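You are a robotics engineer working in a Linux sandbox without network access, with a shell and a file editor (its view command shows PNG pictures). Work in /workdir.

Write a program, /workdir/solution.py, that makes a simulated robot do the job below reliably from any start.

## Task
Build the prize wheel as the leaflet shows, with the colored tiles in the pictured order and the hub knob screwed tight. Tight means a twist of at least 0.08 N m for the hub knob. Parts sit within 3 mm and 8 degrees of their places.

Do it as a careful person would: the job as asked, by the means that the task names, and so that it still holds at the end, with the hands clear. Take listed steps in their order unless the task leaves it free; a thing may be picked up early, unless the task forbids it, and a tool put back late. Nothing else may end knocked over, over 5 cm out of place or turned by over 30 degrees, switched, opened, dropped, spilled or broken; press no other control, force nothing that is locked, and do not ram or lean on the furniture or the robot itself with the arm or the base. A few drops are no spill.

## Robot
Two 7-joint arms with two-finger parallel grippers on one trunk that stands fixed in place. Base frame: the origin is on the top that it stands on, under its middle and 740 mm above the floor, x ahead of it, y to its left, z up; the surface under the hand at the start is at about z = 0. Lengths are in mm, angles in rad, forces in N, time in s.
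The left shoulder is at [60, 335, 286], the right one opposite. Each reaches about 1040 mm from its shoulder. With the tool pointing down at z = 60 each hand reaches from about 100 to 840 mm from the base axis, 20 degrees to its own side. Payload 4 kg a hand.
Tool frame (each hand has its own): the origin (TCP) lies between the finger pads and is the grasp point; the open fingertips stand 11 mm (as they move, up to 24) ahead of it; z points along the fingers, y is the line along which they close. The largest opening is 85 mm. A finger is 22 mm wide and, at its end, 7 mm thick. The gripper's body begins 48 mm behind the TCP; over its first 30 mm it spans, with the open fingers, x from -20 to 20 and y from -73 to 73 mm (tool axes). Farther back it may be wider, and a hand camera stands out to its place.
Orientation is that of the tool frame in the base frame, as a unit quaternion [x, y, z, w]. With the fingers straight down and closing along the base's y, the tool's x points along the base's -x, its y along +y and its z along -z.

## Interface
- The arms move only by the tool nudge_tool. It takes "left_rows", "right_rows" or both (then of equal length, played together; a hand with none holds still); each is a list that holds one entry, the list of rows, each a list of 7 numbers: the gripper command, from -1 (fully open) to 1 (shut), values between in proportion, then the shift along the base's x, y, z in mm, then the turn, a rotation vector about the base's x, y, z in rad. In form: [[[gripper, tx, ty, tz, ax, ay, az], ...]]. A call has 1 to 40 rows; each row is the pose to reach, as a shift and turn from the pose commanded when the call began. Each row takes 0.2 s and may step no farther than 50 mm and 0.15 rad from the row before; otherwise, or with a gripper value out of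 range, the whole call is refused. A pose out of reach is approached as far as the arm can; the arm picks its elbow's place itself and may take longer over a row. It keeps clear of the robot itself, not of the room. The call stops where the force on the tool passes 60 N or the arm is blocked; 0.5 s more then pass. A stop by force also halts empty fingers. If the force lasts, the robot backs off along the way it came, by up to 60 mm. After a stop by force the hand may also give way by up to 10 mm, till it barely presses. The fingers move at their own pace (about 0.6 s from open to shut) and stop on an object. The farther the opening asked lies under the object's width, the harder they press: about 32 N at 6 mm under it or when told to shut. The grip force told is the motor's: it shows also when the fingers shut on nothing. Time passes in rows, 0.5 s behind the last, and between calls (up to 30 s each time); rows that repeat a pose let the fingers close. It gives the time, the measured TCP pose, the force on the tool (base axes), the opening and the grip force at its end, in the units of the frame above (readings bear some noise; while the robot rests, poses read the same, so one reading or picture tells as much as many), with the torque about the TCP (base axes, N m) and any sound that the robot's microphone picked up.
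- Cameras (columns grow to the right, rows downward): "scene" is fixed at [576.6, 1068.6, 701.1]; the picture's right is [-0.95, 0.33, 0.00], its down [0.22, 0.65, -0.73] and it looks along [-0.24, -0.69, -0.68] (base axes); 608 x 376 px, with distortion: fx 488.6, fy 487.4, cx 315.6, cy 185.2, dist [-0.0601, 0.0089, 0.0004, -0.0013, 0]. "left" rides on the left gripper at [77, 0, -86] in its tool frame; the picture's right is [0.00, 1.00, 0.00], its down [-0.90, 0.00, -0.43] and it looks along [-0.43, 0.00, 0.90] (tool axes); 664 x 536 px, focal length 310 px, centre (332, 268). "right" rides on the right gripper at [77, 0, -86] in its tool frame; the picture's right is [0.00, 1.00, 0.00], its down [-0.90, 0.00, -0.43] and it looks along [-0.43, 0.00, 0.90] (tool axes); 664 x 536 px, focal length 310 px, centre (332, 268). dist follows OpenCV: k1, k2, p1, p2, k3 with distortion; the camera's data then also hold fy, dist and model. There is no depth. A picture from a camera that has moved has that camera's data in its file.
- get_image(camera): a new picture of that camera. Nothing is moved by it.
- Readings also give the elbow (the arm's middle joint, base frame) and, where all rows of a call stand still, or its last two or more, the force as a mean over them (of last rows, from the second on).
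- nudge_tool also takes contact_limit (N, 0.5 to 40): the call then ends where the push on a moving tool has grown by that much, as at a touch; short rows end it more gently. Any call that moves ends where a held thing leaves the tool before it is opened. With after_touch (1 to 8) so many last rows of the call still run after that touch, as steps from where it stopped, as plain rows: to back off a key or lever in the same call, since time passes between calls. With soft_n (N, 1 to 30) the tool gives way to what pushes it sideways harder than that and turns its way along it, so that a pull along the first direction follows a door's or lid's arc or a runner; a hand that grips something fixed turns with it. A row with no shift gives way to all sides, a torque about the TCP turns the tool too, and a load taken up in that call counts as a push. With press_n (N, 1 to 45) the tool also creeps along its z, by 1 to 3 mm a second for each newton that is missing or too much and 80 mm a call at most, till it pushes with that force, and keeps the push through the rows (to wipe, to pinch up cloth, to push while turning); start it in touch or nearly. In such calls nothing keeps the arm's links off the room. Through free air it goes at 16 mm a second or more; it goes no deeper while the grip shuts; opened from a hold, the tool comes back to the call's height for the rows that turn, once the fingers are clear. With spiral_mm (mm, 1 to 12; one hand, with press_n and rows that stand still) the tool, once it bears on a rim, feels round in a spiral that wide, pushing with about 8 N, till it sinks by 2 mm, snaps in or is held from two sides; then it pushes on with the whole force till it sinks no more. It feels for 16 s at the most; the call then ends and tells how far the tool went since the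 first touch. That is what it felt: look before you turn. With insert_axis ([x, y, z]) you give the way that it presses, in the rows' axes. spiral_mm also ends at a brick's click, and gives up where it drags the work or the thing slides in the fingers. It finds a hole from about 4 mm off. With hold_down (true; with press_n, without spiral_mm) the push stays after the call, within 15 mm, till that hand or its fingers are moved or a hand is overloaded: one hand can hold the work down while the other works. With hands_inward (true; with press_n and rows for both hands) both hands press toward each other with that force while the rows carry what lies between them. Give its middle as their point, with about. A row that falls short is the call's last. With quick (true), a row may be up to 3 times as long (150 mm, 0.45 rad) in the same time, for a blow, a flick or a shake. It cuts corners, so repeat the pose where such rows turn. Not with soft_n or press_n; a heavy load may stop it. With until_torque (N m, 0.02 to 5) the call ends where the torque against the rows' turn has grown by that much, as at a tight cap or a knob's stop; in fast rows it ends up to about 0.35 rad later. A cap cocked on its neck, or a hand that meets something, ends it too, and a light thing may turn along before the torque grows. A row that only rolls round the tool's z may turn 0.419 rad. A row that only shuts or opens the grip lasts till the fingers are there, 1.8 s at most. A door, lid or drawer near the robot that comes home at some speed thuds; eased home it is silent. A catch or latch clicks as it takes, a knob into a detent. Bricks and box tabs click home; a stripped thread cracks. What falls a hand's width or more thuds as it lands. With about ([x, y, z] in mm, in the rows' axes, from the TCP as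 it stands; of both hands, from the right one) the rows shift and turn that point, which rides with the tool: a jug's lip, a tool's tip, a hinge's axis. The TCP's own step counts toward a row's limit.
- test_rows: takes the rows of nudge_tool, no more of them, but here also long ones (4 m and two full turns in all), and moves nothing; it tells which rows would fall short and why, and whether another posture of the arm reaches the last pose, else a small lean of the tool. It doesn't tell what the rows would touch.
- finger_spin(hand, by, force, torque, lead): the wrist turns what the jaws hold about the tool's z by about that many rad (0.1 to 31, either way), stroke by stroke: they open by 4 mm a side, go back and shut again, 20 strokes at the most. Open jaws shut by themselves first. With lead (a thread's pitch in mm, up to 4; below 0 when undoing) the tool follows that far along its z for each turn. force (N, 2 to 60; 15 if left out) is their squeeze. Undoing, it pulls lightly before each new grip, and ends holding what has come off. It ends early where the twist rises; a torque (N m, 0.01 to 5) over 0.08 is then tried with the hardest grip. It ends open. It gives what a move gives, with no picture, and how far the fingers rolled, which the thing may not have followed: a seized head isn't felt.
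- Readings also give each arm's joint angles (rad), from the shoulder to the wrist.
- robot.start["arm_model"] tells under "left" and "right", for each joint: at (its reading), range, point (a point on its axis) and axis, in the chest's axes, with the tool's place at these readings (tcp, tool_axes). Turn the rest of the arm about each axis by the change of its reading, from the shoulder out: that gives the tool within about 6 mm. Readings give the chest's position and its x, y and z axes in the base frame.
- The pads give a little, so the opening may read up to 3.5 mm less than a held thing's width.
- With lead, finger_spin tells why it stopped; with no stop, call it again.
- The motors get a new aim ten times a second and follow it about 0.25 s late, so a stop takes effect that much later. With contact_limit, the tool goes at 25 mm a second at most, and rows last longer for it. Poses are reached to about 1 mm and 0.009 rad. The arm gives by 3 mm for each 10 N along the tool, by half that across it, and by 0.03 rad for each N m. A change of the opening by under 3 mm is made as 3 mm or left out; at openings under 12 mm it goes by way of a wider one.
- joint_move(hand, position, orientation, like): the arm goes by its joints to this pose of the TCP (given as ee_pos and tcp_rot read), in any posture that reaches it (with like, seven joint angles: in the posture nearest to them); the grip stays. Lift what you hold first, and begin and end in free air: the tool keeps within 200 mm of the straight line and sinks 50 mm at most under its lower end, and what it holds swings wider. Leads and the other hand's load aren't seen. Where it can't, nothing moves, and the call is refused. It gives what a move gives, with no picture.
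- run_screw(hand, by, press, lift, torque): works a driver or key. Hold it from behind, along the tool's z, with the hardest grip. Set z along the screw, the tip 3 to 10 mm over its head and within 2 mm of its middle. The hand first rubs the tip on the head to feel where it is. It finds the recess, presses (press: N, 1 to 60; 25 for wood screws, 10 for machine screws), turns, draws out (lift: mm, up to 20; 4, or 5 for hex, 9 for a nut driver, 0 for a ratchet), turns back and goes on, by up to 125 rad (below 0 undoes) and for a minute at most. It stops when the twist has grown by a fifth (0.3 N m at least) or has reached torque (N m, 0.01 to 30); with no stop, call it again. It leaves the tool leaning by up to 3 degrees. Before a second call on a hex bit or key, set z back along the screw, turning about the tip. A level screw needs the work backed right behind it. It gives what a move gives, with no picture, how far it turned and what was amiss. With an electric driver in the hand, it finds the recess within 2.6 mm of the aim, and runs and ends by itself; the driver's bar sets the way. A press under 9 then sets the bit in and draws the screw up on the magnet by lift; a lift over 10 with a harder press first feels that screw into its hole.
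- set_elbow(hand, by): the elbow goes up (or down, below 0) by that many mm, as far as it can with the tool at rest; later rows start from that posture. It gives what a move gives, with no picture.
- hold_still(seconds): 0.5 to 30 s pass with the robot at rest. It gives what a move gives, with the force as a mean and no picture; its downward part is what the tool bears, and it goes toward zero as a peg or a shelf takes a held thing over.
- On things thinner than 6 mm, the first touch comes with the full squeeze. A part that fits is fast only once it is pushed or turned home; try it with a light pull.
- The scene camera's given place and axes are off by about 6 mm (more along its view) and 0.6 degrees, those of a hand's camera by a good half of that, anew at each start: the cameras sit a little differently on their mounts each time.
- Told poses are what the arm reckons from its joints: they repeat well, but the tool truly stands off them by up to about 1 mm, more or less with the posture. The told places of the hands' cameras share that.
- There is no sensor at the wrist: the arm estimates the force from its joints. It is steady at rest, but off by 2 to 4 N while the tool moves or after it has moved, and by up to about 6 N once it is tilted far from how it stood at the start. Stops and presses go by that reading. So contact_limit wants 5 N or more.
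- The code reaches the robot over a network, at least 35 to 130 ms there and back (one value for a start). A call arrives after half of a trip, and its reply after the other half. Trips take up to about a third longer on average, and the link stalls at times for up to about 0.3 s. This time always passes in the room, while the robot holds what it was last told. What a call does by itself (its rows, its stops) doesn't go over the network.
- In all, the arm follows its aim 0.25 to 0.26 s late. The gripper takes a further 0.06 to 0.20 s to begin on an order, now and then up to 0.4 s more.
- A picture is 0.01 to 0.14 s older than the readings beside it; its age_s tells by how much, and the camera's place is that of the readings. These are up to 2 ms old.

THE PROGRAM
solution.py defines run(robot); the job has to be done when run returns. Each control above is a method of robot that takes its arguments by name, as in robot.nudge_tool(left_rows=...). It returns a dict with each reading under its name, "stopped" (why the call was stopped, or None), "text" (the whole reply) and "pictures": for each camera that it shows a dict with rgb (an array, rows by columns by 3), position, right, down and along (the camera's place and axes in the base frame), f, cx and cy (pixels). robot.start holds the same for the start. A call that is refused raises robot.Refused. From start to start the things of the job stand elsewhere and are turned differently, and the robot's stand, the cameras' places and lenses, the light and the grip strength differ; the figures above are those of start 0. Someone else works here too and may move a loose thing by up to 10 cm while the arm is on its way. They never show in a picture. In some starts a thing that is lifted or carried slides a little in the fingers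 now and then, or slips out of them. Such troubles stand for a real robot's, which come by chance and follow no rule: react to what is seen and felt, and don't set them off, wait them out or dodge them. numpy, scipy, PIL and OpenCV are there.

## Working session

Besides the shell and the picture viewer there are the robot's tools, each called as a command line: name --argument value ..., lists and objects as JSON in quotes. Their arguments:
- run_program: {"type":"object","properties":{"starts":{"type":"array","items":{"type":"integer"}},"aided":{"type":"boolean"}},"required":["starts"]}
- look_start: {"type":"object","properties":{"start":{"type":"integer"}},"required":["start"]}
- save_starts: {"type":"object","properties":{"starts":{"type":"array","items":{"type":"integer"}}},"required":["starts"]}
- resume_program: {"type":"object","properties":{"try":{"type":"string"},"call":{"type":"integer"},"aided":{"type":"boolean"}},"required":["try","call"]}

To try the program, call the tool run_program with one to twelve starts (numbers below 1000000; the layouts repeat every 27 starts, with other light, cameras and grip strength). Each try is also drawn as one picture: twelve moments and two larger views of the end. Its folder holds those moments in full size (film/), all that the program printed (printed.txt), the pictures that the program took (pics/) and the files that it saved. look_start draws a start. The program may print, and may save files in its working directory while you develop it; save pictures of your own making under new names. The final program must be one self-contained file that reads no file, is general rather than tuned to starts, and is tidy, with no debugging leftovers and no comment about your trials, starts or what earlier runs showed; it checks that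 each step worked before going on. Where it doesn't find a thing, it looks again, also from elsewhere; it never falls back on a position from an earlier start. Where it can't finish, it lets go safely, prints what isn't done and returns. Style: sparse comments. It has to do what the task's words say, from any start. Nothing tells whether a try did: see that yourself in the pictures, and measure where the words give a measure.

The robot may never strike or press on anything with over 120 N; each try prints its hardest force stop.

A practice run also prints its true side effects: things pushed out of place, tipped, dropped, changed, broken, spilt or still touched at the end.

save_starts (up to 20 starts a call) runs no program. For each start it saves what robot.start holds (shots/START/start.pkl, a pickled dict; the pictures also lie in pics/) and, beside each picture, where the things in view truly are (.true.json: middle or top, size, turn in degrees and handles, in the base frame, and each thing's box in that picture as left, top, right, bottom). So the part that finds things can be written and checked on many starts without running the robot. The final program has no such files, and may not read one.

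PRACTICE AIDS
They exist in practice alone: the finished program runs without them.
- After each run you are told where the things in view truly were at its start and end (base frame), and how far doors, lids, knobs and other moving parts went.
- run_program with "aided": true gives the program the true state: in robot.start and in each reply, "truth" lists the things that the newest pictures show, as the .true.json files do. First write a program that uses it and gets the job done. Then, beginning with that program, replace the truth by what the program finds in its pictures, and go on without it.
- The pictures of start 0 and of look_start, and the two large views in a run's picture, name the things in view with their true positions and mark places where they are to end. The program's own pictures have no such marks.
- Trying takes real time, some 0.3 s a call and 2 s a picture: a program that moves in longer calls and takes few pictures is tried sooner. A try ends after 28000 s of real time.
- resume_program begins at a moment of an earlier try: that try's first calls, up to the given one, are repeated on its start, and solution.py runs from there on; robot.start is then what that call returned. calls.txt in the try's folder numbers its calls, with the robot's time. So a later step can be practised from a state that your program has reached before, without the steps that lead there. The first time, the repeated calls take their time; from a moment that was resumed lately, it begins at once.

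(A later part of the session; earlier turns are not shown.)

```bash
cd /workdir; cat dev/d_view.py dev/e_arm.py
```

```text
# ---------------------------------------------------------------- pictures

def sample(image, uv):
    uv = uv.astype(np.float32)
    return cv2.remap(image, uv[..., 0], uv[..., 1], cv2.INTER_LINEAR, borderMode=cv2.BORDER_CONSTANT)


def told_camera(picture):
    axes = np.array([picture["right"], picture["down"], picture["along"]], float).T
    return Pose(picture["position"], Rot.from_matrix(axes).as_matrix())


# Log(R/G), log(B/G) and log(G), each less that of the table.
COLOURS = {
    "table": (0, 0, 0), "wood": (0.28, -0.19, 0), "brown": (0.42, -0.08, -0.9), "black": (0.11, 0.17, -0.9),
    "white": (0.12, 0.15, 0.3), "pink": (0.66, 0.39, -0.3), "red": (1.0, 0.15, -0.9), "orange": (0.68, -0.5, -0.2),
    "yellow": (0.28, -0.75, 0), "green": (-0.34, -0.37, -0.2), "teal": (-0.7, 0.13, -0.1),
    "dark teal": (-0.34, -0.03, -0.8), "blue": (-0.24, 0.64, -0.6), "purple": (0.46, 0.73, -0.9),
    "pale orange": (0.6, -0.22, -0.1)}
TOLD_MOUNT = Pose((77, 0, -85.7), np.array([(0, 1, 0), (-0.90272, 0, -0.43023), (-0.43023, 0, 0.90272)]).T)


class Camera:
    def __init__(self, mount):
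        self.mount = mount
        self.table, self.table_share = np.zeros(3), 0.0

    def classify(self, rgb):
        """The index in COLOURS of each pixel; the green table serves as the colour reference."""
        log = np.log(cv2.GaussianBlur(rgb.astype(np.float32), (0, 0), 0.8) + 4)
        tones = np.dstack([log[..., 0] - log[..., 1], log[..., 2] - log[..., 1], log[..., 1]])
        some = tones[::4, ::4].reshape(-1, 3)
        greens = some[(some[:, 0] + some[:, 1] < -0.08) & (some[:, 0] < 0.03) & (some[:, 2] > 4.1)]
        if len(greens):
            greens = greens[np.abs(greens - np.median(greens, 0))[:, :2].max(1) < 0.08]
        if len(greens) / len(some) > min(self.table_share, 0.15):
            self.table, self.table_share = np.median(greens, 0), len(greens) / len(some)
        weights = np.float32([1, 1, 0.15])
        known = np.float32(list(COLOURS.values())) * weights
        return (((tones - np.float32(self.table)) * weights) @ known.T - (known ** 2).sum(1) / 2).argmax(2)


class View:
    """A picture, with the pose of the tool that carried the camera; the scene camera has no fingers."""

    def __init__(self, picture, camera, tool, gap=None):
        self.rgb, self.camera, self.tool, self.gap = picture["rgb"], camera, tool, gap
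        self.f, self.centre = picture["f"], np.array([picture["cx"], picture["cy"]]) - 0.5
        self.size = np.array(self.rgb.shape[1::-1])
        if "dist" in picture:
            before, after = (np.array([[self.f, 0, self.centre[0]], [0, fy, self.centre[1]], [0, 0, 1]])
                             for fy in (picture["fy"], self.f))
            self.rgb = cv2.undistort(self.rgb, before, np.array(picture["dist"], float), None, after)
        self.lab = cv2.GaussianBlur(cv2.cvtColor(self.rgb.astype(np.float32) / 255, cv2.COLOR_RGB2Lab), (0, 0), 0.7)
        self.hand = Shape() if gap is None else hand_shape(round(max(gap, 0) * 2) / 2, 0.8, False)

    @property
    def cam(self):
        return self.tool * self.camera.mount

    @cached_property
    def labels(self):
        return self.camera.classify(self.rgb)

    @cached_property
    def blueness(self):
        red, green, blue = cv2.split(cv2.GaussianBlur(self.rgb.astype(np.float32), (0, 0), 0.7) + 12)
        return 30 * np.log(2 * blue / (red + green))

    @cached_property
    def unhidden(self):
        return 1 - self.silhouette(self.hand, self.tool, np.zeros(2), 1, self.size)

    def coloured(self, colours):
        return np.isin(self.labels, [i for i, name in enumerate(COLOURS) if name in colours]).astype(np.uint8) & self.unhidden

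    def shows(self, shape, pose, colours):
        """The number of pixels in the shape's outline that have one of the colours, and of all in it."""
        mask = self.silhouette(shape, pose, np.zeros(2), 1, self.size) & self.unhidden
        return np.array([np.count_nonzero(mask & self.coloured(colours)), np.count_nonzero(mask)])

    def silhouette(self, shape, pose, corner, scale, size):
        mask = np.zeros(tuple(size[::-1]), np.uint8)
        for hull in shape.patch:
            uv = np.clip((self.project(pose(hull)) - corner) * scale, -2e4, 2e4)
            cv2.fillConvexPoly(mask, cv2.convexHull(np.round(uv * 16).astype(np.int32)), 1, cv2.LINE_8, 4)
        return mask

    def project(self, X):
        cam = self.cam
        q = (X - cam.p) @ cam.R
        return q[..., :2] / np.maximum(q[..., 2:], 1) * self.f + self.centre

    def rays(self, uv):
        xy = (np.asarray(uv, float) - self.centre) / self.f
        return unit(np.concatenate([xy, np.ones_like(xy[..., :1])], -1) @ self.cam.R.T)

    def on_level(self, uv, z):
        d, eye = self.rays(uv), self.cam.p
        return eye + d * (z - eye[2]) / np.minimum(d[..., 2:], -0.05)

    def sees(self, X, others=()):
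        uv = self.project(X)
        seen = ((uv > 4) & (uv < self.size - 5)).all(1)
        for shape, pose in ((self.hand, self.tool), *others):
            back = pose.inv()
            seen[seen] = ~shape.hides(back(X[seen]), back(self.cam.p))
        return seen

    def depths(self, shape, pose, uv):
        """How many pixels inside the shape's outline the points lie."""
        corner = np.floor(uv.min((0, 1))) - 6
        mask = self.silhouette(shape, pose, corner, 2, (2 * (uv.max((0, 1)) - corner + 6)).astype(int))
        return sample(cv2.distanceTransform(mask, cv2.DIST_L2, 3), 2 * (uv - corner)) / 2

    def match(self, shape, pose, span, others=()):
        """Edge points of a part, the gradients of their picture offsets, these offsets and their weights."""
        cam = self.cam
        P, T, W, shades = shape.edges(pose.inv()(cam.p))
        seen = self.sees(pose(P), others)
        X, T, W, shades = pose(P[seen]), T[seen] @ pose.R.T, W[seen], shades[seen]
        if not len(X):
            return X, X, W, W, W
        uv = self.project(X)
        along = unit(self.project(X + 0.05 * T) - uv + 1e-12)
        normal = np.c_[-along[:, 1], along[:, 0]]
        left, depth, right = self.depths(shape, pose, np.array([uv - 2 * normal, uv, uv + 2 * normal]))
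        if shape.brass and abs(pose.axis[2]) < 0.7:  # lying, it mirrors the table, but yellower
            image, shades, W = self.blueness, np.sign(left - right), W * (depth < 1.1)
        else:  # edges just inside the outline would be taken for it
            image, W = self.lab, W * ((shades != 0) | (depth < 1.1) | (depth > 3.8) & (not shape.smooth))
        offset, contrast = nearest_edges(image, uv, normal, shades, span)
        q = (X - cam.p) @ cam.R
        gradient = np.c_[normal, -(normal * q[:, :2]).sum(1) / q[:, 2]] * self.f / q[:, 2:] @ cam.R.T
        return tuple(a[W > 0] for a in (X, gradient, offset, W * np.clip((contrast - 0.8) / 3, 0, 1), W))


def colour_share(views, shape, pose, colours):
    hits, pixels = sum(view.shows(shape, pose, colours) for view in views)
    return hits / max(pixels, 60)


def nearest_edges(image, uv, normal, shades, span):
    """Offset along each normal to the best edge in the image, and that edge's contrast."""
    t = np.arange(-span - 1, span + 1.01, 0.5)
    along = np.c_[-normal[:, 1], normal[:, 0]]
    profile = sum(sample(image, (uv + s * along)[:, None] + t[None, :, None] * normal[:, None]) for s in (-1, 0, 1)) / 3
    rise = np.atleast_3d(profile[:, 3:] - profile[:, :-3]) / 1.5
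    slope = np.where(shades[:, None], np.maximum(rise[..., 0] * shades[:, None], 0), np.linalg.norm(rise, axis=2))
    t = t[1:-2] + 0.25
    mid = slope[:, 1:-1]
    peak = (mid >= slope[:, :-2]) & (mid > slope[:, 2:])
    score = np.where(peak, np.minimum(mid, 12) * np.exp(-0.5 * (t[1:-1] / (0.7 * span)) ** 2), 0)
    k, i = score.argmax(1) + 1, np.arange(len(uv))
    a, b, c = slope[i, k - 1], slope[i, k], slope[i, k + 1]
    offset = t[k] + 0.25 * (a - c) / np.minimum(a - 2 * b + c, -1e-6)
    found = score.max(1) > 0
    return np.where(found, offset, span), np.where(found, b, 0)


def robust_step(J, offset, weight, prior, pull, span):
    step = np.zeros(J.shape[1])
    for _ in range(5):
        w = weight / (1 + ((offset - J @ step) / (0.3 * span)) ** 2)
        step = np.linalg.solve(J.T @ (J * w[:, None]) + prior, J.T @ (w * offset) + prior @ pull)
    return step


def agreement(residual, weight, full):
    return float((np.minimum(2 * weight, full) * (np.abs(residual) < 0.8)).sum() / full.sum())


WIDE, COARSE, FINE = (18, 13, 10, 7, 5, 3, 2, 1.5), (10, 7, 5, 3, 2, 1.5), (4, 3, 2, 1.5)
SIXTH = np.radians(range(-28, 29, 4))


def best(poses):
    return max(poses, key=lambda pose: pose.support)


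def fit(views, shape, pose, sigma, spans=FINE, others=(), axes=None, pivot=(0, 0, 0)):
    """Refines a pose on the edges in the views. sigma: how far the pivot may shift (mm) and turn (rad) along the axes.

    The result carries its support, the share of visible edges that were found, and their count.
    """
    axes = np.eye(3) if axes is None else axes
    anchor = pose
    prior = np.diag(1 / np.maximum(sigma, 1e-5) ** 2)
    support = count = 0
    for span in spans:
        X, G, offset, weight, full = (np.concatenate(a) for a in zip(*(v.match(shape, pose, span, others) for v in views)))
        count = len(X)
        if count < 12:
            support = 0
            break
        J = np.c_[G @ axes, np.cross(X - pose(pivot), G) @ axes]
        pull = np.r_[(anchor(pivot) - pose(pivot)) @ axes, rotv(anchor.R @ pose.R.T) @ axes]
        step = robust_step(J, offset, weight, prior, pull, span)
        pose = pose.turned(rotm(axes @ step[3:]), pose(pivot)).shifted(axes @ step[:3])
        support = agreement(offset - J @ step, weight, full)
    pose = Pose(pose.p, pose.R)
    pose.support, pose.count = support, count
    return pose


def fit_mount(views, mount, pose):
    """Fits the hand camera's mount to the finger pads and to the wheel, which lies level in the views."""
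    prior = np.diag(1 / np.array([5, 5, 5, 0.008, 0.008, 0.008, 20, 20, 2, 0.3]) ** 2)
    camera = views[0].camera
    camera.mount = mount
    pose = fit(views[-1:], WHEEL, pose, [5, 5, 0.1, 0, 0, 0.2], COARSE)
    for span in (*WIDE, 1.5):
        rows = []
        for v in views:
            hand = v.hand
            for shape, at, moves in ((pads_shape(v.gap), v.tool, 0), (WHEEL, pose, 1)):
                v.hand = hand if moves else Shape()
                X, G, offset, weight, full = v.match(shape, at, span)
                J = np.c_[-G @ v.tool.R, -np.cross(X - v.cam.p, G) @ v.tool.R, moves * G, moves * np.cross(X - at.p, G)[:, 2]]
                rows.append((J, offset, weight, full))
        J, offset, weight, full = (np.concatenate(a) for a in zip(*rows))
        pull = np.r_[TOLD_MOUNT.p - camera.mount.p, rotv(TOLD_MOUNT.R @ camera.mount.R.T), 0, 0, 0, 0]
        step = robust_step(J, offset, weight, prior, pull, span)
        camera.mount = camera.mount.turned(rotm(step[3:6])).shifted(step[:3])
        pose = pose.turned(rotm(EZ * step[9])).shifted(step[6:9])
    mount, camera.mount = camera.mount, TOLD_MOUNT
    mount.support = agreement(offset - J @ step, weight, full)
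    return mount


# ---------------------------------------------------------------- arms

CRUISE, OVERHEAD = 100.0, 320.0  # heights that clear the kit, and the leaflet too


class Trouble(Exception):
    """A step did not work out."""


def hand_down(p, yaw, lean=0.0):
    """The tool pointing down, its camera looking toward yaw; a positive lean raises the camera."""
    return Pose(p, rotm(EZ * yaw) @ np.diag([-1.0, 1, -1]) @ rotm(EY * lean))


class Kinematics:
    def __init__(self, start, hand):
        model = start["arm_model"][hand]
        chest = Pose(start["chest position"], Rot.from_matrix(np.array(start["chest axes"]).T).as_matrix())
        self.zero, self.limits = np.array(model["at"]), np.array(model["range"])
        self.points, self.axes = chest(model["point"]), unit(np.array(model["axis"]) @ chest.R.T)
        self.tool = chest * Pose(model["tcp"], Rot.from_matrix(np.array(model["tool_axes"]).T).as_matrix())
        self.shoulder = np.r_[self.points[0, :2], self.points[1, 2]]
        self.upper = norm(self.points[3] - self.points[1])
        self.fore = norm(self.points[5] - self.points[3])
        self.hand = norm(self.tool.p - self.points[5])

    def forward(self, q):
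        R, t, points, axes = np.eye(3), np.zeros(3), [], []
        for p, a, angle in zip(self.points, self.axes, q - self.zero):
            points.append(R @ p + t)
            axes.append(R @ a)
            S = rotm(a * angle)
            t, R = t + R @ (p - S @ p), R @ S
        return Pose(t, R) * self.tool, np.array(points), np.array(axes)

    def solve(self, pose, margin=0.08):
        """Joint angles for a pose with the elbow up, or None where that is out of reach."""
        wrist = pose.p - self.hand * pose.axis - self.shoulder
        c = (wrist @ wrist - self.upper ** 2 - self.fore ** 2) / (2 * self.upper * self.fore)
        if not np.cos(self.limits[3, 1]) < c < 0.93:
            return None
        bend = np.arccos(c)
        lift = np.arccos(wrist[2] / norm(wrist)) - np.arctan2(self.fore * np.sin(bend), self.upper + self.fore * c)
        q = np.array([heading(wrist) * self.axes[0, 2], lift, 0, bend, 0, max(PI - lift - bend, 0.3), 0])
        at, _, axes = self.forward(q)
        q[6] = np.arctan2(np.cross(at.R[:, 0], pose.R[:, 0]) @ axes[6], at.R[:, 0] @ pose.R[:, 0])
        free = [0, 1, 3, 4, 5, 6]
        for _ in range(25):
            at, points, axes = self.forward(q)
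            error = np.r_[(pose.p - at.p) / 300, rotv(pose.R @ at.R.T)]
            if np.abs(error).max() < 1e-3:
                q = wrap(q)
                room = np.minimum(q - self.limits[:, 0], self.limits[:, 1] - q) * [1, 1, 1, 3, 1, 1, 1]
                return q if room.min() > margin and q[5] > 0.15 else None
            J = np.c_[np.cross(axes, at.p - points) / 300, axes].T[:, free]
            step = np.linalg.solve(J.T @ J + 1e-4 * np.eye(6), J.T @ error)
            q[free] += step / max(1, np.abs(step).max() / 0.4)
        return None


class Arm:
    def __init__(self, robot, hand):
        self.robot, self.name, self.reading = robot, hand, robot.start
        self.kin, self.camera = Kinematics(robot.start, hand), Camera(TOLD_MOUNT)
        self.aim, self.doubt = self.pose, 1.0
        self.opening = 85.0
        self.load, self.held, self.width = None, None, 0.0

    def read(self, what):
        return self.reading[f"{self.name}_{what}"]

    @property
    def pose(self):
        return Pose(self.read("ee_pos"), Rot.from_quat(self.read("tcp_rot")).as_matrix())

    @property
    def gap(self):
        return self.read("finger_gap")

    @property
    def joints(self):
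        return np.array(self.read("joint angles"))

    def observe(self, pose, variance):
        """Blends a measured pose into the commanded one, from which the rows count."""
        if norm(pose.p - self.aim.p) > 2.5 or angle(pose, self.aim) > 0.025:
            self.doubt = 100.0
        gain = self.doubt / (self.doubt + variance)
        self.aim, self.doubt = between(self.aim, pose, gain), (1 - gain) * self.doubt + 0.004

    def view(self, picture):
        return View(picture, self.camera, told_camera(picture) * TOLD_MOUNT.inv(), self.gap)

    def look(self):
        view = self.view(self.robot.get_image(camera=self.name)["pictures"][self.name])
        self.observe(view.tool, 0.1)
        return view

    def call(self, control, **arguments):
        self.reading = getattr(self.robot, control)(**arguments)
        self.aim, self.doubt = self.pose, 0.6
        return self.reading["text"]

    def rows(self, poses):
        grip, rows, last = np.clip(1 - self.opening / 42.5, -1, 1), [], np.zeros(3)
        for pose in poses:
            turn = rotv(pose.R @ self.aim.R.T)
            last = turn - 2 * PI * unit(turn) if norm(turn - last) > PI else turn
            rows.append(np.r_[grip, pose.p - self.aim.p, last].tolist())
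        return {f"{self.name}_rows": [rows]}

    def play(self, poses, **options):
        """One call through the poses; tells whether it was stopped."""
        doubt = self.doubt
        self.call("nudge_tool", **self.rows(poses), **options)
        if not self.reading["stopped"] and "press_n" not in options:
            self.aim, self.doubt = poses[-1], doubt
            self.observe(self.pose, 2.0)
        if self.load and not self.holds():
            raise Trouble(f"the {self.load.name} slipped out")
        return bool(self.reading["stopped"])

    def follow(self, path, stride=40.0, **options):
        """Goes along a list of poses at an even pace, easing in and out; tells whether it was stopped."""
        path = [self.aim, *path]
        cost = [max(norm(b.p - a.p) / stride, angle(a, b) / 0.125, 1e-6) for a, b in zip(path, path[1:])]
        total = np.r_[0, np.cumsum(cost)]
        pace = np.ones(int(np.ceil(total[-1] + 1)))
        pace[[0, -1]] = 0.5
        poses = []
        for s in np.cumsum(pace) / pace.sum() * total[-1]:
            i = min(np.searchsorted(total, s) - 1, len(path) - 2)
            poses.append(between(path[i], path[i + 1], (s - total[i]) / (total[i + 1] - total[i])))
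        while poses:
            if norm(poses[0].p - self.aim.p) > 49 or angle(poses[0], self.aim) > 0.148:
                return True
            count = next((i for i, p in enumerate(poses[:40]) if angle(p, self.aim) > 2.9), 40)
            if self.play(poses[:count], **options):
                return True
            poses = poses[count:]
        return False

    def move(self, pose, stride=40.0, **options):
        return self.follow([pose], stride, **options)

    def press(self, force, rows=5, **options):
        self.play([self.aim] * rows, press_n=force, insert_axis=[0, 0, -1], **options)

    def grip(self, opening):
        self.opening = opening
        self.play([self.aim] * 2)

    def holds(self):
        return self.width - 4.5 < self.gap < self.width + 3

    def above(self, pose, height=CRUISE):
        """The pose, raised until the hand and its load are clear of that height."""
        lowest = pose(hand_shape(30).cloud)[:, 2].min()
        if self.load:
            lowest = min(lowest, (pose * self.held)(self.load.shape.cloud)[:, 2].min())
        return pose.raised(max(height - lowest, 0))

    def route(self, goal, height):
        """Up to the height, across without passing the wrist's stop, and down to the goal."""
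        start, end = self.above(self.aim, height), self.above(goal, height)
        q0, q1 = self.joints, self.kin.solve(goal, 0)
        if q1 is None:
            raise Trouble("a pose is out of reach")
        steps = np.linspace(0, 1, 21)
        chain = [self.kin.forward(q0 + s * (q1 - q0))[0] for s in steps]
        turns = [rotv(p.R @ c.R.T) for p, c in ((start, chain[0]), (end, chain[-1]))]
        path = []
        for s, c in zip(steps, chain):
            R = rotm((1 - s) * turns[0] + s * turns[1]) @ c.R
            pose = Pose(c.p + (1 - s) * (start.p - chain[0].p) + s * (end.p - chain[-1].p),
                        swing(R[:, 2], unit((1 - s) * start.axis + s * end.axis)) @ R)
            pose.p[2] = (1 - s) * start.p[2] + s * end.p[2]
            path.append(self.above(pose, height))
        return [*path, goal]

    def reaches(self, goal, height=CRUISE):
        """Asks the robot, which knows its own body."""
        try:
            return "every row is in reach" in self.robot.test_rows(**self.rows(self.route(goal, height)))["text"]
        except (Trouble, self.robot.Refused):
            return False

    def unwind(self):
        """Turns the wrist back over, high above the table, where a leaning pose has left it inverted."""
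        away = heading(self.aim.p - self.kin.shoulder)
        station = hand_down(self.kin.shoulder * [1, 1, 0] + polar(400, away, OVERHEAD + 75), away + PI)
        self.move(self.above(self.aim, OVERHEAD + 50))
        self.call("joint_move", hand=self.name, position=station.p.tolist(),
                  orientation=Rot.from_matrix(station.R).as_quat().tolist(), like=self.kin.solve(station).tolist())

    def travel(self, goal, height=CRUISE):
        stopped = self.follow(self.route(goal, height), 26 if self.load else 40)
        if goal.tilt > 2.7 and self.joints[5] < 0:
            self.unwind()
            stopped = self.follow(self.route(goal, height), 26)
        elif goal.tilt > 2.7 and abs(self.joints[2]) > 1.1:
            self.call("set_elbow", hand=self.name, by=300)
        if stopped or norm(self.pose.p - goal.p) > 6 or angle(self.pose, goal) > 0.06:
            raise Trouble("the arm did not get there")
```

```bash
cd /workdir; cat dev/f_find.py; sed -n 1,330p dev/g_job.py
```

```text
# ---------------------------------------------------------------- finding things

class Blob:
    """A patch of a part's colours in a view, on a coarse grid."""
    SIZE = np.array([96, 96])

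    def __init__(self, view, outline):
        (u, v), radius = cv2.minEnclosingCircle(outline)
        self.view, self.uv, self.radius = view, np.array([u, v]), radius
        self.scale = 48 / (2 * radius + 6)
        self.corner = self.uv - 48 / self.scale
        mask = cv2.drawContours(np.zeros_like(view.unhidden), [outline], 0, 1, -1)
        warp = np.c_[np.eye(2), -self.corner] * self.scale
        self.mask, self.unhidden, table = (cv2.warpAffine(m, warp, (96, 96))
                                           for m in (mask, view.unhidden, view.coloured(["table"])))
        around = cv2.dilate(self.mask, np.ones((13, 13))) & self.unhidden & (1 - self.mask)
        self.on_table = (around & table).sum() > 0.4 * around.sum()

    def sized_like(self, shape, point):
        cam = self.view.cam
        return 0.4 * shape.girth < self.radius * ((point - cam.p) @ cam.axis) / self.view.f < 1.7 * shape.extent

    def compare(self, shape, pose):
        """How well the shape's silhouette covers the patch, and the ray on which its origin would do so best."""
        whole = self.view.silhouette(shape, pose, self.corner, self.scale, self.SIZE)
        seen = whole & self.unhidden
        a, b = cv2.moments(self.mask, True), cv2.moments(seen, True)
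        uv = self.view.project(pose.p)
        if not a["m00"] or not b["m00"]:
            return 0.0, self.view.rays(uv)
        shift = np.array([a[m] / a["m00"] - b[m] / b["m00"] for m in ("m10", "m01")]) / self.scale
        overlap = np.count_nonzero(seen & self.mask) / np.count_nonzero(seen | self.mask)
        return overlap * min(1, 1.6 * b["m00"] / whole.sum()), self.view.rays(uv + shift)


def blobs(view, colours):
    mask = cv2.morphologyEx(view.coloured(colours), cv2.MORPH_CLOSE, np.ones((3, 3)))
    outlines, links = cv2.findContours(cv2.morphologyEx(mask, cv2.MORPH_OPEN, np.ones((3, 3))),
                                       cv2.RETR_CCOMP, cv2.CHAIN_APPROX_SIMPLE)
    return [o for i, o in enumerate(outlines) if links[0, i, 3] < 0 and cv2.contourArea(o) > 14]


def meet(views, rays, z):
    """The point nearest to the rays; a single ray is cut at the height z."""
    across = [np.eye(3) - np.outer(d, d) for d in rays]
    level = 1e-4 * np.outer(EZ, EZ)
    return np.linalg.solve(sum(across) + level, sum(m @ v.cam.p for m, v in zip(across, views)) + level @ EZ * z)


def cover(group, shape, pose, rounds):
    for _ in range(rounds):
        rays = [blob.compare(shape, pose)[1] for blob in group]
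        pose = Pose(meet([blob.view for blob in group], rays, pose.p[2]), pose.R)
    pose.overlap = float(np.mean([blob.compare(shape, pose)[0] for blob in group]))
    return pose


def blob_groups(views, part):
    """Patches of a fitting size, one from each view, with the point at which their rays meet."""
    for colours in part.colours:
        found = [[(v, o, v.rays(cv2.minEnclosingCircle(o)[0])) for o in blobs(v, colours)] for v in views]
        for group in product(*found):
            _, outlines, rays = zip(*group)
            point = meet(views, rays, part.level + part.shape.middle[2])
            miss = max(norm(np.cross(point - v.cam.p, d)) for v, d in zip(views, rays))
            ahead = all((point - v.cam.p) @ d > 40 for v, d in zip(views, rays))
            if ahead and miss < 2 + 0.25 * part.shape.extent and -12 < point[2] < 115 and norm(point) < 1150:
                group = [Blob(v, o) for v, o in zip(views, outlines)]
                if all(blob.sized_like(part.shape, point) for blob in group):
                    yield group, point


def settled(views, part, pose, others):
    """Fits the nearest pose in which the part would rest on a level surface."""
    tilt = min(part.tilts, key=lambda t: abs(t - pose.tilt))
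    pose = pose.turned(swing(pose.axis, polar(np.sin(tilt), heading(pose.axis), np.cos(tilt))))
    pose = fit(views, part.shape, pose, [4, 4, 4 * (len(views) > 1), 0, 0, 0.2], COARSE[2:], others)
    if pose(part.shape.cloud)[:, 2].min() < 3:
        pose = fit(views, part.shape, part.shape.grounded(pose), [4, 4, 0.2, 0, 0, 0.2], COARSE[2:], others)
    return pose


def sightings(views, part, others=()):
    """Poses at which the part may be, the likeliest first. One view alone takes it to lie at its usual height."""
    shape, found = part.shape, []
    sigma = [5, 5, 0.5, 0, 0, 0.2] if len(views) == 1 else [4, 4, 4, 0.2, 0.2, 0.2]
    for group, point in blob_groups(views, part):
        tried = [cover(group, shape, Pose(point - R @ shape.middle, R), 2) for R in part.rests]
        fits = []
        for pose in tried[:1] + tried[-1:] + sorted(tried[1:-1], key=lambda p: -p.overlap)[:6]:
            pose = cover(group, shape, pose, 2)
            if pose.overlap > 0.35:
                fits.append(cover(group, shape, fit(views, shape, pose, sigma, COARSE[1:], others), 0))
        if fits:
            pose = max(fits, key=merit)
            for ray in (blob.view.rays(blob.uv) for blob in group * (len(group) > 1)):
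                moved = (fit(views, shape, pose.shifted(ray * d), sigma, COARSE[2:], others) for d in (-5, 5))
                pose = max([pose, *(cover(group, shape, p, 0) for p in moved)], key=merit)
            calm = cover(group, shape, settled(views, part, pose, others), 0)
            pose = calm if merit(calm) > merit(pose) - 0.16 else pose
            pose.on_table = group[0].on_table
            found.append(pose)
    return sorted((pose for pose in found if pose.overlap > 0.4), key=merit, reverse=True)


def merit(pose):
    return pose.overlap + pose.support

# ---------------------------------------------------------------- the parts

@dataclass(eq=False)
class Part:
    name: str
    shape: Shape
    colours: list  # sets of colours to look for
    rests: list  # orientations in which it may lie
    level: float = 0.0  # height of its origin when it stands on the table
    turns: int = 1  # how many turns about its axis look alike; 0 for a round part
    flips: bool = False  # whether it is the same either way up
    grips: list = ()
    base: "Part" = None
    seat: Pose = None  # in the frame of the base
    entry: float = 0.0  # how far above the seat it may first meet the base
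    drop: float = 0.0  # how far above the seat the fingers may let go
    pushes: tuple = (7,)  # with which it is pressed into the seat
    slender: bool = False  # too much so to stand on the table
    tilts: tuple = (0, PI)  # of its axis, when it is at rest
    pose: Pose = None
    sure: bool = False  # measured from nearby, and not missed since
    tamped: bool = False
    done: bool = False

    def alike(self, pose):
        return [pose * flat(0, 0, 0, a) for a in np.arange(self.turns or 12) * 2 * PI / (self.turns or 12)]


@dataclass(eq=False)
class Grip:
    cost: float
    tool: Pose  # in the frame of the part
    width: float
    pinch: tuple

    @property
    def opening(self):
        return min(self.width + 11, 85)


def spun(count, period=2 * PI, tip=np.zeros(3)):
    return [rotm(EZ * period * k / count) @ rotm(tip) for k in range(count)]


def tumbled(most):
    """Orientations of a round part, its axis up to that many degrees off the vertical."""
    return [R for tilt in np.radians(np.arange(0, most + 1, 22.5))
            for R in spun(max(1, round(16 * np.sin(tilt))), tip=EY * tilt)]


def grips(width, pinch, depths, spins, most_lean, cost=0.0):
    """The pinch point lies at a depth behind the fingertips; a leaning pad may also take it near its corner."""
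    found = []
    for spin, lean, depth in product(spins, range(-most_lean, most_lean + 1, 5), depths):
        tool = hand_down(pinch, np.radians(spin), np.radians(lean))
        for aside in (0, -5.5, 5.5) if abs(lean) >= 10 else (0,):
            found.append(Grip(cost + abs(lean) / 6 + (depths[0] - depth) / 2 + abs(aside) / 3,
                              tool * Pose((aside, 0, depth - tip_reach(width))), width, pinch))
    return found


TURNS = np.radians(sorted(range(-180, 180, 30), key=abs))
KNOB_TORQUE, KNOB_PITCH = 0.12, 1.0
WOOD, TEAL = ("wood", "brown", "orange", "pale orange", "yellow"), ("teal", "dark teal")


def kit():
    around = range(0, 360, 30)
    foot = Part("foot", FOOT, [("black",)], spun(24), done=True)
    bearing = Part("bearing", BEARING, [("white", "black")], tumbled(90), 3.5, 0, True,
                   grips(22, (0, 0, 0), [2.6, 1.4], around, 90), foot, flat(0, 0, FOOT_TOP + 3.5),
                   entry=AXLE_TOP - FOOT_TOP, drop=SHOULDER - FOOT_TOP + 3)
    wheel = Part("wheel", WHEEL, [WOOD + TILE_ORDER + TEAL + ("white",)], spun(6, PI / 3), 0, 6, False,
                 grips(34, (0, 0, 22), [9], around, 0), foot, flat(0, 0, FOOT_TOP + 7), entry=AXLE_TOP - FOOT_TOP - 7)
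    tile_grips = grips(49, (0, 0, 3), [3.3], [90, 270], 45) + grips(80.4, (14, 0, 2), [4, 2], [0, 180], 50, 4)
    tiles = [Part(f"{colour} tile", TILE, [(colour, f"pale {colour}")], spun(24), 6.5, 1, True, tile_grips, wheel,
                  flat(*polar(TILE_CIRCLE, a, POCKET_FLOOR + 6.5), a), entry=5.5)
             for colour, a in zip(TILE_ORDER, np.radians(range(30, 360, 60)))]
    peg_grips = grips(9.6, (0, 0, 14), [7, 3], around, 90)
    pegs = [Part("peg", PEG, [("yellow", "orange"), WOOD], tumbled(180), 19, 0, False, peg_grips, wheel,
                 flat(*at, POCKET_FLOOR + 19), entry=12, drop=4, pushes=(10, 18), slender=True, tilts=(0, 1.52))
            for at in polygon(SOCKET_CIRCLE, 6)]
    washer = Part("washer", WASHER, [("white",)], tumbled(90), 2, 0, True, grips(26, (0, 0, 0), [3.5, 1.2], around, 90),
                  wheel, flat(0, 0, HUB_TOP + 2), entry=16, drop=8)
    knob_grips = grips(29.6, (0, 0, 4), [5, 2.5], around, 180)
    knob_grips += [grip for grip in grips(17.8, (0, 0, -9.5), [6, 3], around, 180)
                   if grip.tool(hand_shape(18).cloud)[:, 2].max() < -0.5]
    knob = Part("knob", KNOB, [TEAL], tumbled(180), 13, 0, False, knob_grips, wheel,
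                flat(0, 0, HUB_TOP + 17), entry=12, drop=7.5)
    post = Part("post", POST, [("brown",), WOOD], spun(6, PI / 2) + spun(12, PI, EY * PI / 2), 40, 4, True,
                grips(14, (0, 0, 17), [9, 4], range(0, 360, 90), 90), foot, flat(POST_HOLE, 0, FOOT_TOP + 28),
                entry=12, drop=6, pushes=(10, 18), slender=True)
    pointer = Part("pointer", POINTER, [("red",), ("red", "pink")], spun(24), 6, 1, True,
                   grips(24, (0, 0, 2), [6, 4, 2.5], [0, 180], 45), post, flat(0, 0, 34), entry=12, drop=6, pushes=(10, 18))
    return foot, bearing, wheel, tiles, pegs, washer, knob, post, pointer


# ---------------------------------------------------------------- the bench

class Bench:
    """Keeps track of where the things are."""

    def __init__(self, robot):
        self.robot = robot
        self.arm, self.idle = Arm(robot, "left"), Arm(robot, "right")
        (self.foot, self.bearing, self.wheel, self.tiles, self.pegs,
         self.washer, self.knob, self.post, self.pointer) = kit()
        self.rack = Part("rack", LONG_RACK, [WOOD + TEAL + ("white", "black")], spun(24))
        self.stand = Part("stand", SHORT_RACK, [WOOD + ("red",)], spun(12, PI), turns=2)
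        self.steps = [self.bearing, self.wheel, *self.tiles, *self.pegs, self.washer, self.knob, self.post, self.pointer]
        self.things = [self.foot, self.rack, self.stand, *self.steps]
        self.scene_camera = Camera(Pose())
        self.overviews, self.ground = [], []
        self.tight, self.why = False, "a part is not in its place"

    @property
    def arms(self):
        return self.arm, self.idle

    def scene(self, reply=None):
        picture = (reply or self.robot.get_image(camera="scene"))["pictures"]["scene"]
        return View(picture, self.scene_camera, told_camera(picture))

    def others(self, part, near, reach=150):
        return [(t.shape, t.pose) for t in self.things if t is not part and t is not self.arm.load
                and t.pose and norm(t.pose.p - near) < reach + t.shape.radius]

    def occluders(self, part, views):
        found = self.others(part, part.pose.p)
        return found + [(self.arm.load.shape, v.tool * self.arm.held) for v in views[-1:] if self.arm.load]

    def put(self, part, pose):
        """Notes a new pose, for the part and for what sits on it."""
        for t in self.steps:
            if t.done and t.base is part:
                self.put(t, t.pose.shifted(pose.p - part.pose.p) if t is self.wheel else pose * part.pose.inv() * t.pose)
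        part.pose = pose

    def accept(self, part, pose, views):
        """Notes a measured pose: of those that look alike, the one that fits what was known."""
        if part.flips and pose.axis[2] < 0:
            pose = pose * Pose(R=rotm(EX * PI))
        if pose.tilt < 0.035 and not (part is self.wheel and part.done):
            pose = pose.levelled()
        known = part.pose or pose
        if not part.turns:
            pose = Pose(pose.p, swing(known.axis, pose.axis) @ known.R)
        pose = min(part.alike(pose), key=lambda p: angle(p, known) - 4 * self.tiles_seen(part, p, views))
        if part is self.wheel and part.done and norm(pose.p - known.p) > 4:
            self.put(self.foot, self.foot.pose.shifted((pose.p - known.p) * [1, 1, 0]))
            self.foot.sure = False
        self.put(part, pose)
        part.sure = True

    def tiles_seen(self, part, pose, views):
        """How many of the part's tiles show their colour where they would be."""
        return sum(colour_share(views, TILE, pose * tile.seat, tile.colours[0]) > 0.4
                   for tile in self.tiles if tile.done and tile.base is part)

    def inside(self, point):
        """How far a point lies within the area over which the kit was laid out."""
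        if len(self.ground) < 3:
            return -1000.0
        return cv2.pointPolygonTest(cv2.convexHull(np.float32(self.ground)), tuple(map(float, point[:2])), True)

    def plausible(self, pose):
        """Tells a thing from its drawing on the leaflet."""
        return pose.on_table or self.inside(pose.p) > -60

    def spotted(self, views, part):
        found = [pose for view in views for pose in sightings([view], part) if self.plausible(pose)]
        return sorted(found, key=merit, reverse=True)

    def scan(self, near):
        """Wide views from above the places known to be free, the nearest first."""
        yield self.scene()
        spots = self.ground or [arm.aim.p[:2] for arm in self.arms]
        for turn in (0, 2.2, -2.2):
            visited = []
            for spot in sorted(spots, key=lambda s: norm(s - near[:2])):
                arm = self.arm if self.ground else min(self.arms, key=lambda a: norm(a.aim.p[:2] - spot))
                away = spot - arm.kin.shoulder[:2]
                tool = hand_down([*(spot + unit(away) * max(280 - norm(away), 0)), OVERHEAD + 25], heading(away) + PI + turn)
                if all(norm(spot - other) > 170 for other in visited) and arm.reaches(tool, OVERHEAD):
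                    visited.append(spot)
                    arm.travel(tool, OVERHEAD)
                    yield arm.look()

    def sight(self, part):
        """Finds roughly where a thing stands."""
        views, scan = self.overviews, self.scan(self.foot.pose.p if self.foot.pose else np.zeros(3))
        while True:
            for pose in self.spotted(views, part):
                free = all(shape.distance(at.inv()([pose.p])) > 5 for shape, at in self.others(part, pose.p))
                if free and pose.overlap > 0.7 and pose.support > 0.33:
                    part.pose = pose
                    self.ground.append(pose.p[:2])
                    return
            views = [next(scan, None)]
            if not views[0]:
                raise Trouble(f"the {part.name} is not to be seen")
            self.overviews += views

    def stereo(self, point, turn=0.0, height=135):
        """Two views of the point from side by side."""
        arm = self.arm
        facing = heading(-arm.aim.R[:, 0]) + turn
        for lean, off_axis, turn in product((0, -0.35, -0.6), (0.4, 0.22, 0.03), TURNS):
            tool = hand_down((0, 0, height), facing + turn, lean)
            eye, ray = tool(TOLD_MOUNT.p), tool.R @ (-np.sin(off_axis), 0, np.cos(off_axis))
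            tool = arm.above(tool.shifted((point - eye - ray * (point[2] - eye[2]) / ray[2]) * [1, 1, 0]))
            pair = sorted((tool.shifted(side * 65 * tool.R[:, 1]) for side in (-1, 1)), key=lambda p: norm(p.p - arm.aim.p))
            if all(arm.kin.solve(p) is not None and self.inside(p.p) > -130 for p in pair) and all(map(arm.reaches, pair)):
                arm.opening = arm.opening if arm.load else 85
                with suppress(Trouble):
                    return [arm.travel(p) or arm.look() for p in pair]
                break
        return []

    def recognise(self, part, views):
        """Looks for a part in a pair of close views and notes its pose."""
        if not views:
            return False
        if part.shape.extent > 60:
            others = self.others(part, views[0].tool.p, 300)
            rough = [pose for pose in self.spotted(views, part)[:3] if pose.overlap > 0.55]
            rough += [pose.turned(rotm(EZ * PI), pose(part.shape.middle)) for pose in rough if part is self.rack]
            rough += [pose * flat(0, 0, 0, a) for pose in rough for a in (-0.1, 0.1) if part is self.foot]
            sigma = [5, 5, 2, 0.05, 0.05, 0.2] if part is self.wheel else [5, 5, 0.5, 0, 0, 0.2]
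            found = [fit(views, part.shape, pose, sigma, COARSE, others) for pose in rough]
            found.sort(key=lambda p: -p.support)
        else:
            found = sightings(views, part, [(t.shape, t.pose) for t in (self.rack, self.stand) if t.sure])
            found = [pose for pose in found if merit(pose) > 1.15 and self.plausible(pose)]
        twins = [(t.shape, t.pose) for t in self.steps if t is not part and t.shape is part.shape and t.sure]
        for pose in found:
            if pose.support > 0.4 and pose(part.shape.cloud)[:, 2].min() > -5 and clearance(part.shape, pose.raised(5), twins) > -1:
                self.accept(part, pose, views)
                return True
        return False

    def confirm(self, part, views):
        """Measures a part that should be about where it was; tells whether it is."""
        others, last = self.occluders(part, views), part.pose
        tip = 0.02 if last.tilt > 0.05 else 0.005
        sigma = [5, 5, 0.8, tip, tip, 0.15 * bool(part.turns)]
        pose = best(fit(views, part.shape, last, sigma, spans, others, last.R) for spans in (FINE, COARSE))
        if pose.count < 25:  # too little of it shows to tell
            return part.sure
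        if part in (self.wheel, self.foot) and pose.support < 0.7:
            start = pose if part is self.wheel else last
            turned = (fit(views, part.shape, start * flat(0, 0, 0, a), sigma, COARSE[2:], others, last.R) for a in SIXTH)
            pose = best([pose, *(p for p in turned if p.count > pose.count / 2)])
        newest = fit(views[-1:], part.shape, pose, [0.3] * 3 + [0] * 3, (1.5,), others)
        note("confirm", part, pose, newest.support)
        part.sure = pose.support > 0.4 and (newest.support > 0.4 or newest.count < 25)
        if part.sure:
            self.accept(part, pose, views)
        return part.sure

    def locate(self, part):
        """Makes sure of a part: first where it was, then further afield."""
        guide = self.wheel if part is self.foot else part.base
        if part.done and not part.sure and guide.done and part is not self.wheel:
            guide.sure = False
            self.locate(guide)
        near = part.pose.p
        for turn in (0, PI / 2):
            views = [] if part.sure else self.stereo(part.pose(part.shape.middle), turn)
            if part.sure or part.done and views and self.confirm(part, views) or self.recognise(part, views):
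                return
        tried = []
        for view in self.scan(near):
            for pose in self.spotted([view], part)[:3]:
                if all(norm(pose.p - p) > 50 for p in tried):
                    tried.append(pose.p)
                    if self.recognise(part, self.stereo(pose.p)):
                        return
        raise Trouble(f"the {part.name} is not to be seen")

    def park(self, arm):
        side = np.sign(arm.kin.shoulder[1])
        spot = np.array([*self.ground[1], 220]) if arm is self.arm else np.array([260, 250 * side, OVERHEAD + 30])
        arm.travel(hand_down(spot, heading(spot - arm.kin.shoulder) + PI), CRUISE if arm is self.arm else OVERHEAD)

    def calibrate(self):
        """Fits the hand camera's mount on the wheel, seen from three sides."""
        arm, wheel, height = self.arm, self.wheel, OVERHEAD
        for _ in range(4):
            views = []
            inward = heading(arm.kin.shoulder - wheel.pose.p)
            for turn in sorted((-2, 0, 2), key=lambda t: t * np.sign(arm.joints[6])):
                arm.travel(hand_down([*wheel.pose.p[:2], 135], inward + turn), height)
                views.append(arm.look())
                height = CRUISE
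            if self.recognise(wheel, views[-1:]):
                wheel.pose, mount = WHEEL.grounded(wheel.pose.levelled()), TOLD_MOUNT
                for _ in range(2):
                    shifts = [(0, 0, 0), *product((-3, 3), (-3, 3), (-6, 0, 6))]
                    mount = best(fit_mount(views, mount * Pose(shift), wheel.pose) for shift in shifts)
                note("calibrated", mount)
                if mount.support > 0.72:
                    arm.camera.mount = mount
                    self.confirm(wheel, views)
                    return
            else:
                wheel.sure = False
                self.locate(wheel)
        raise Trouble("the hand's camera can't be measured")

    def survey(self):
        start = self.robot.start
        self.overviews = [self.scene(start), *(arm.view(start["pictures"][arm.name]) for arm in self.arms)]
        self.sight(self.foot)
        self.arm, self.idle = sorted(self.arms, key=lambda a: norm(a.kin.shoulder - self.foot.pose.p))
        self.park(self.idle)
        self.sight(self.wheel)
        self.calibrate()
        self.overviews.append(self.scene())
        for tile in self.tiles:
            self.sight(tile)
        for part in (self.rack, self.stand):
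            self.sight(part)
            self.locate(part)
            self.ground[-1] = part.pose.p[:2]
        self.ground += [p[:2] for p in self.rack.pose([(x, 20, 0) for x in (-120, 120)])]
        for peg, slot in zip(self.pegs, PEG_SLOTS):
            peg.pose, peg.sure = self.rack.pose * flat(*slot, 8 + peg.level), True
        for part, stud in zip((self.bearing, self.washer, self.knob), STUDS):
```

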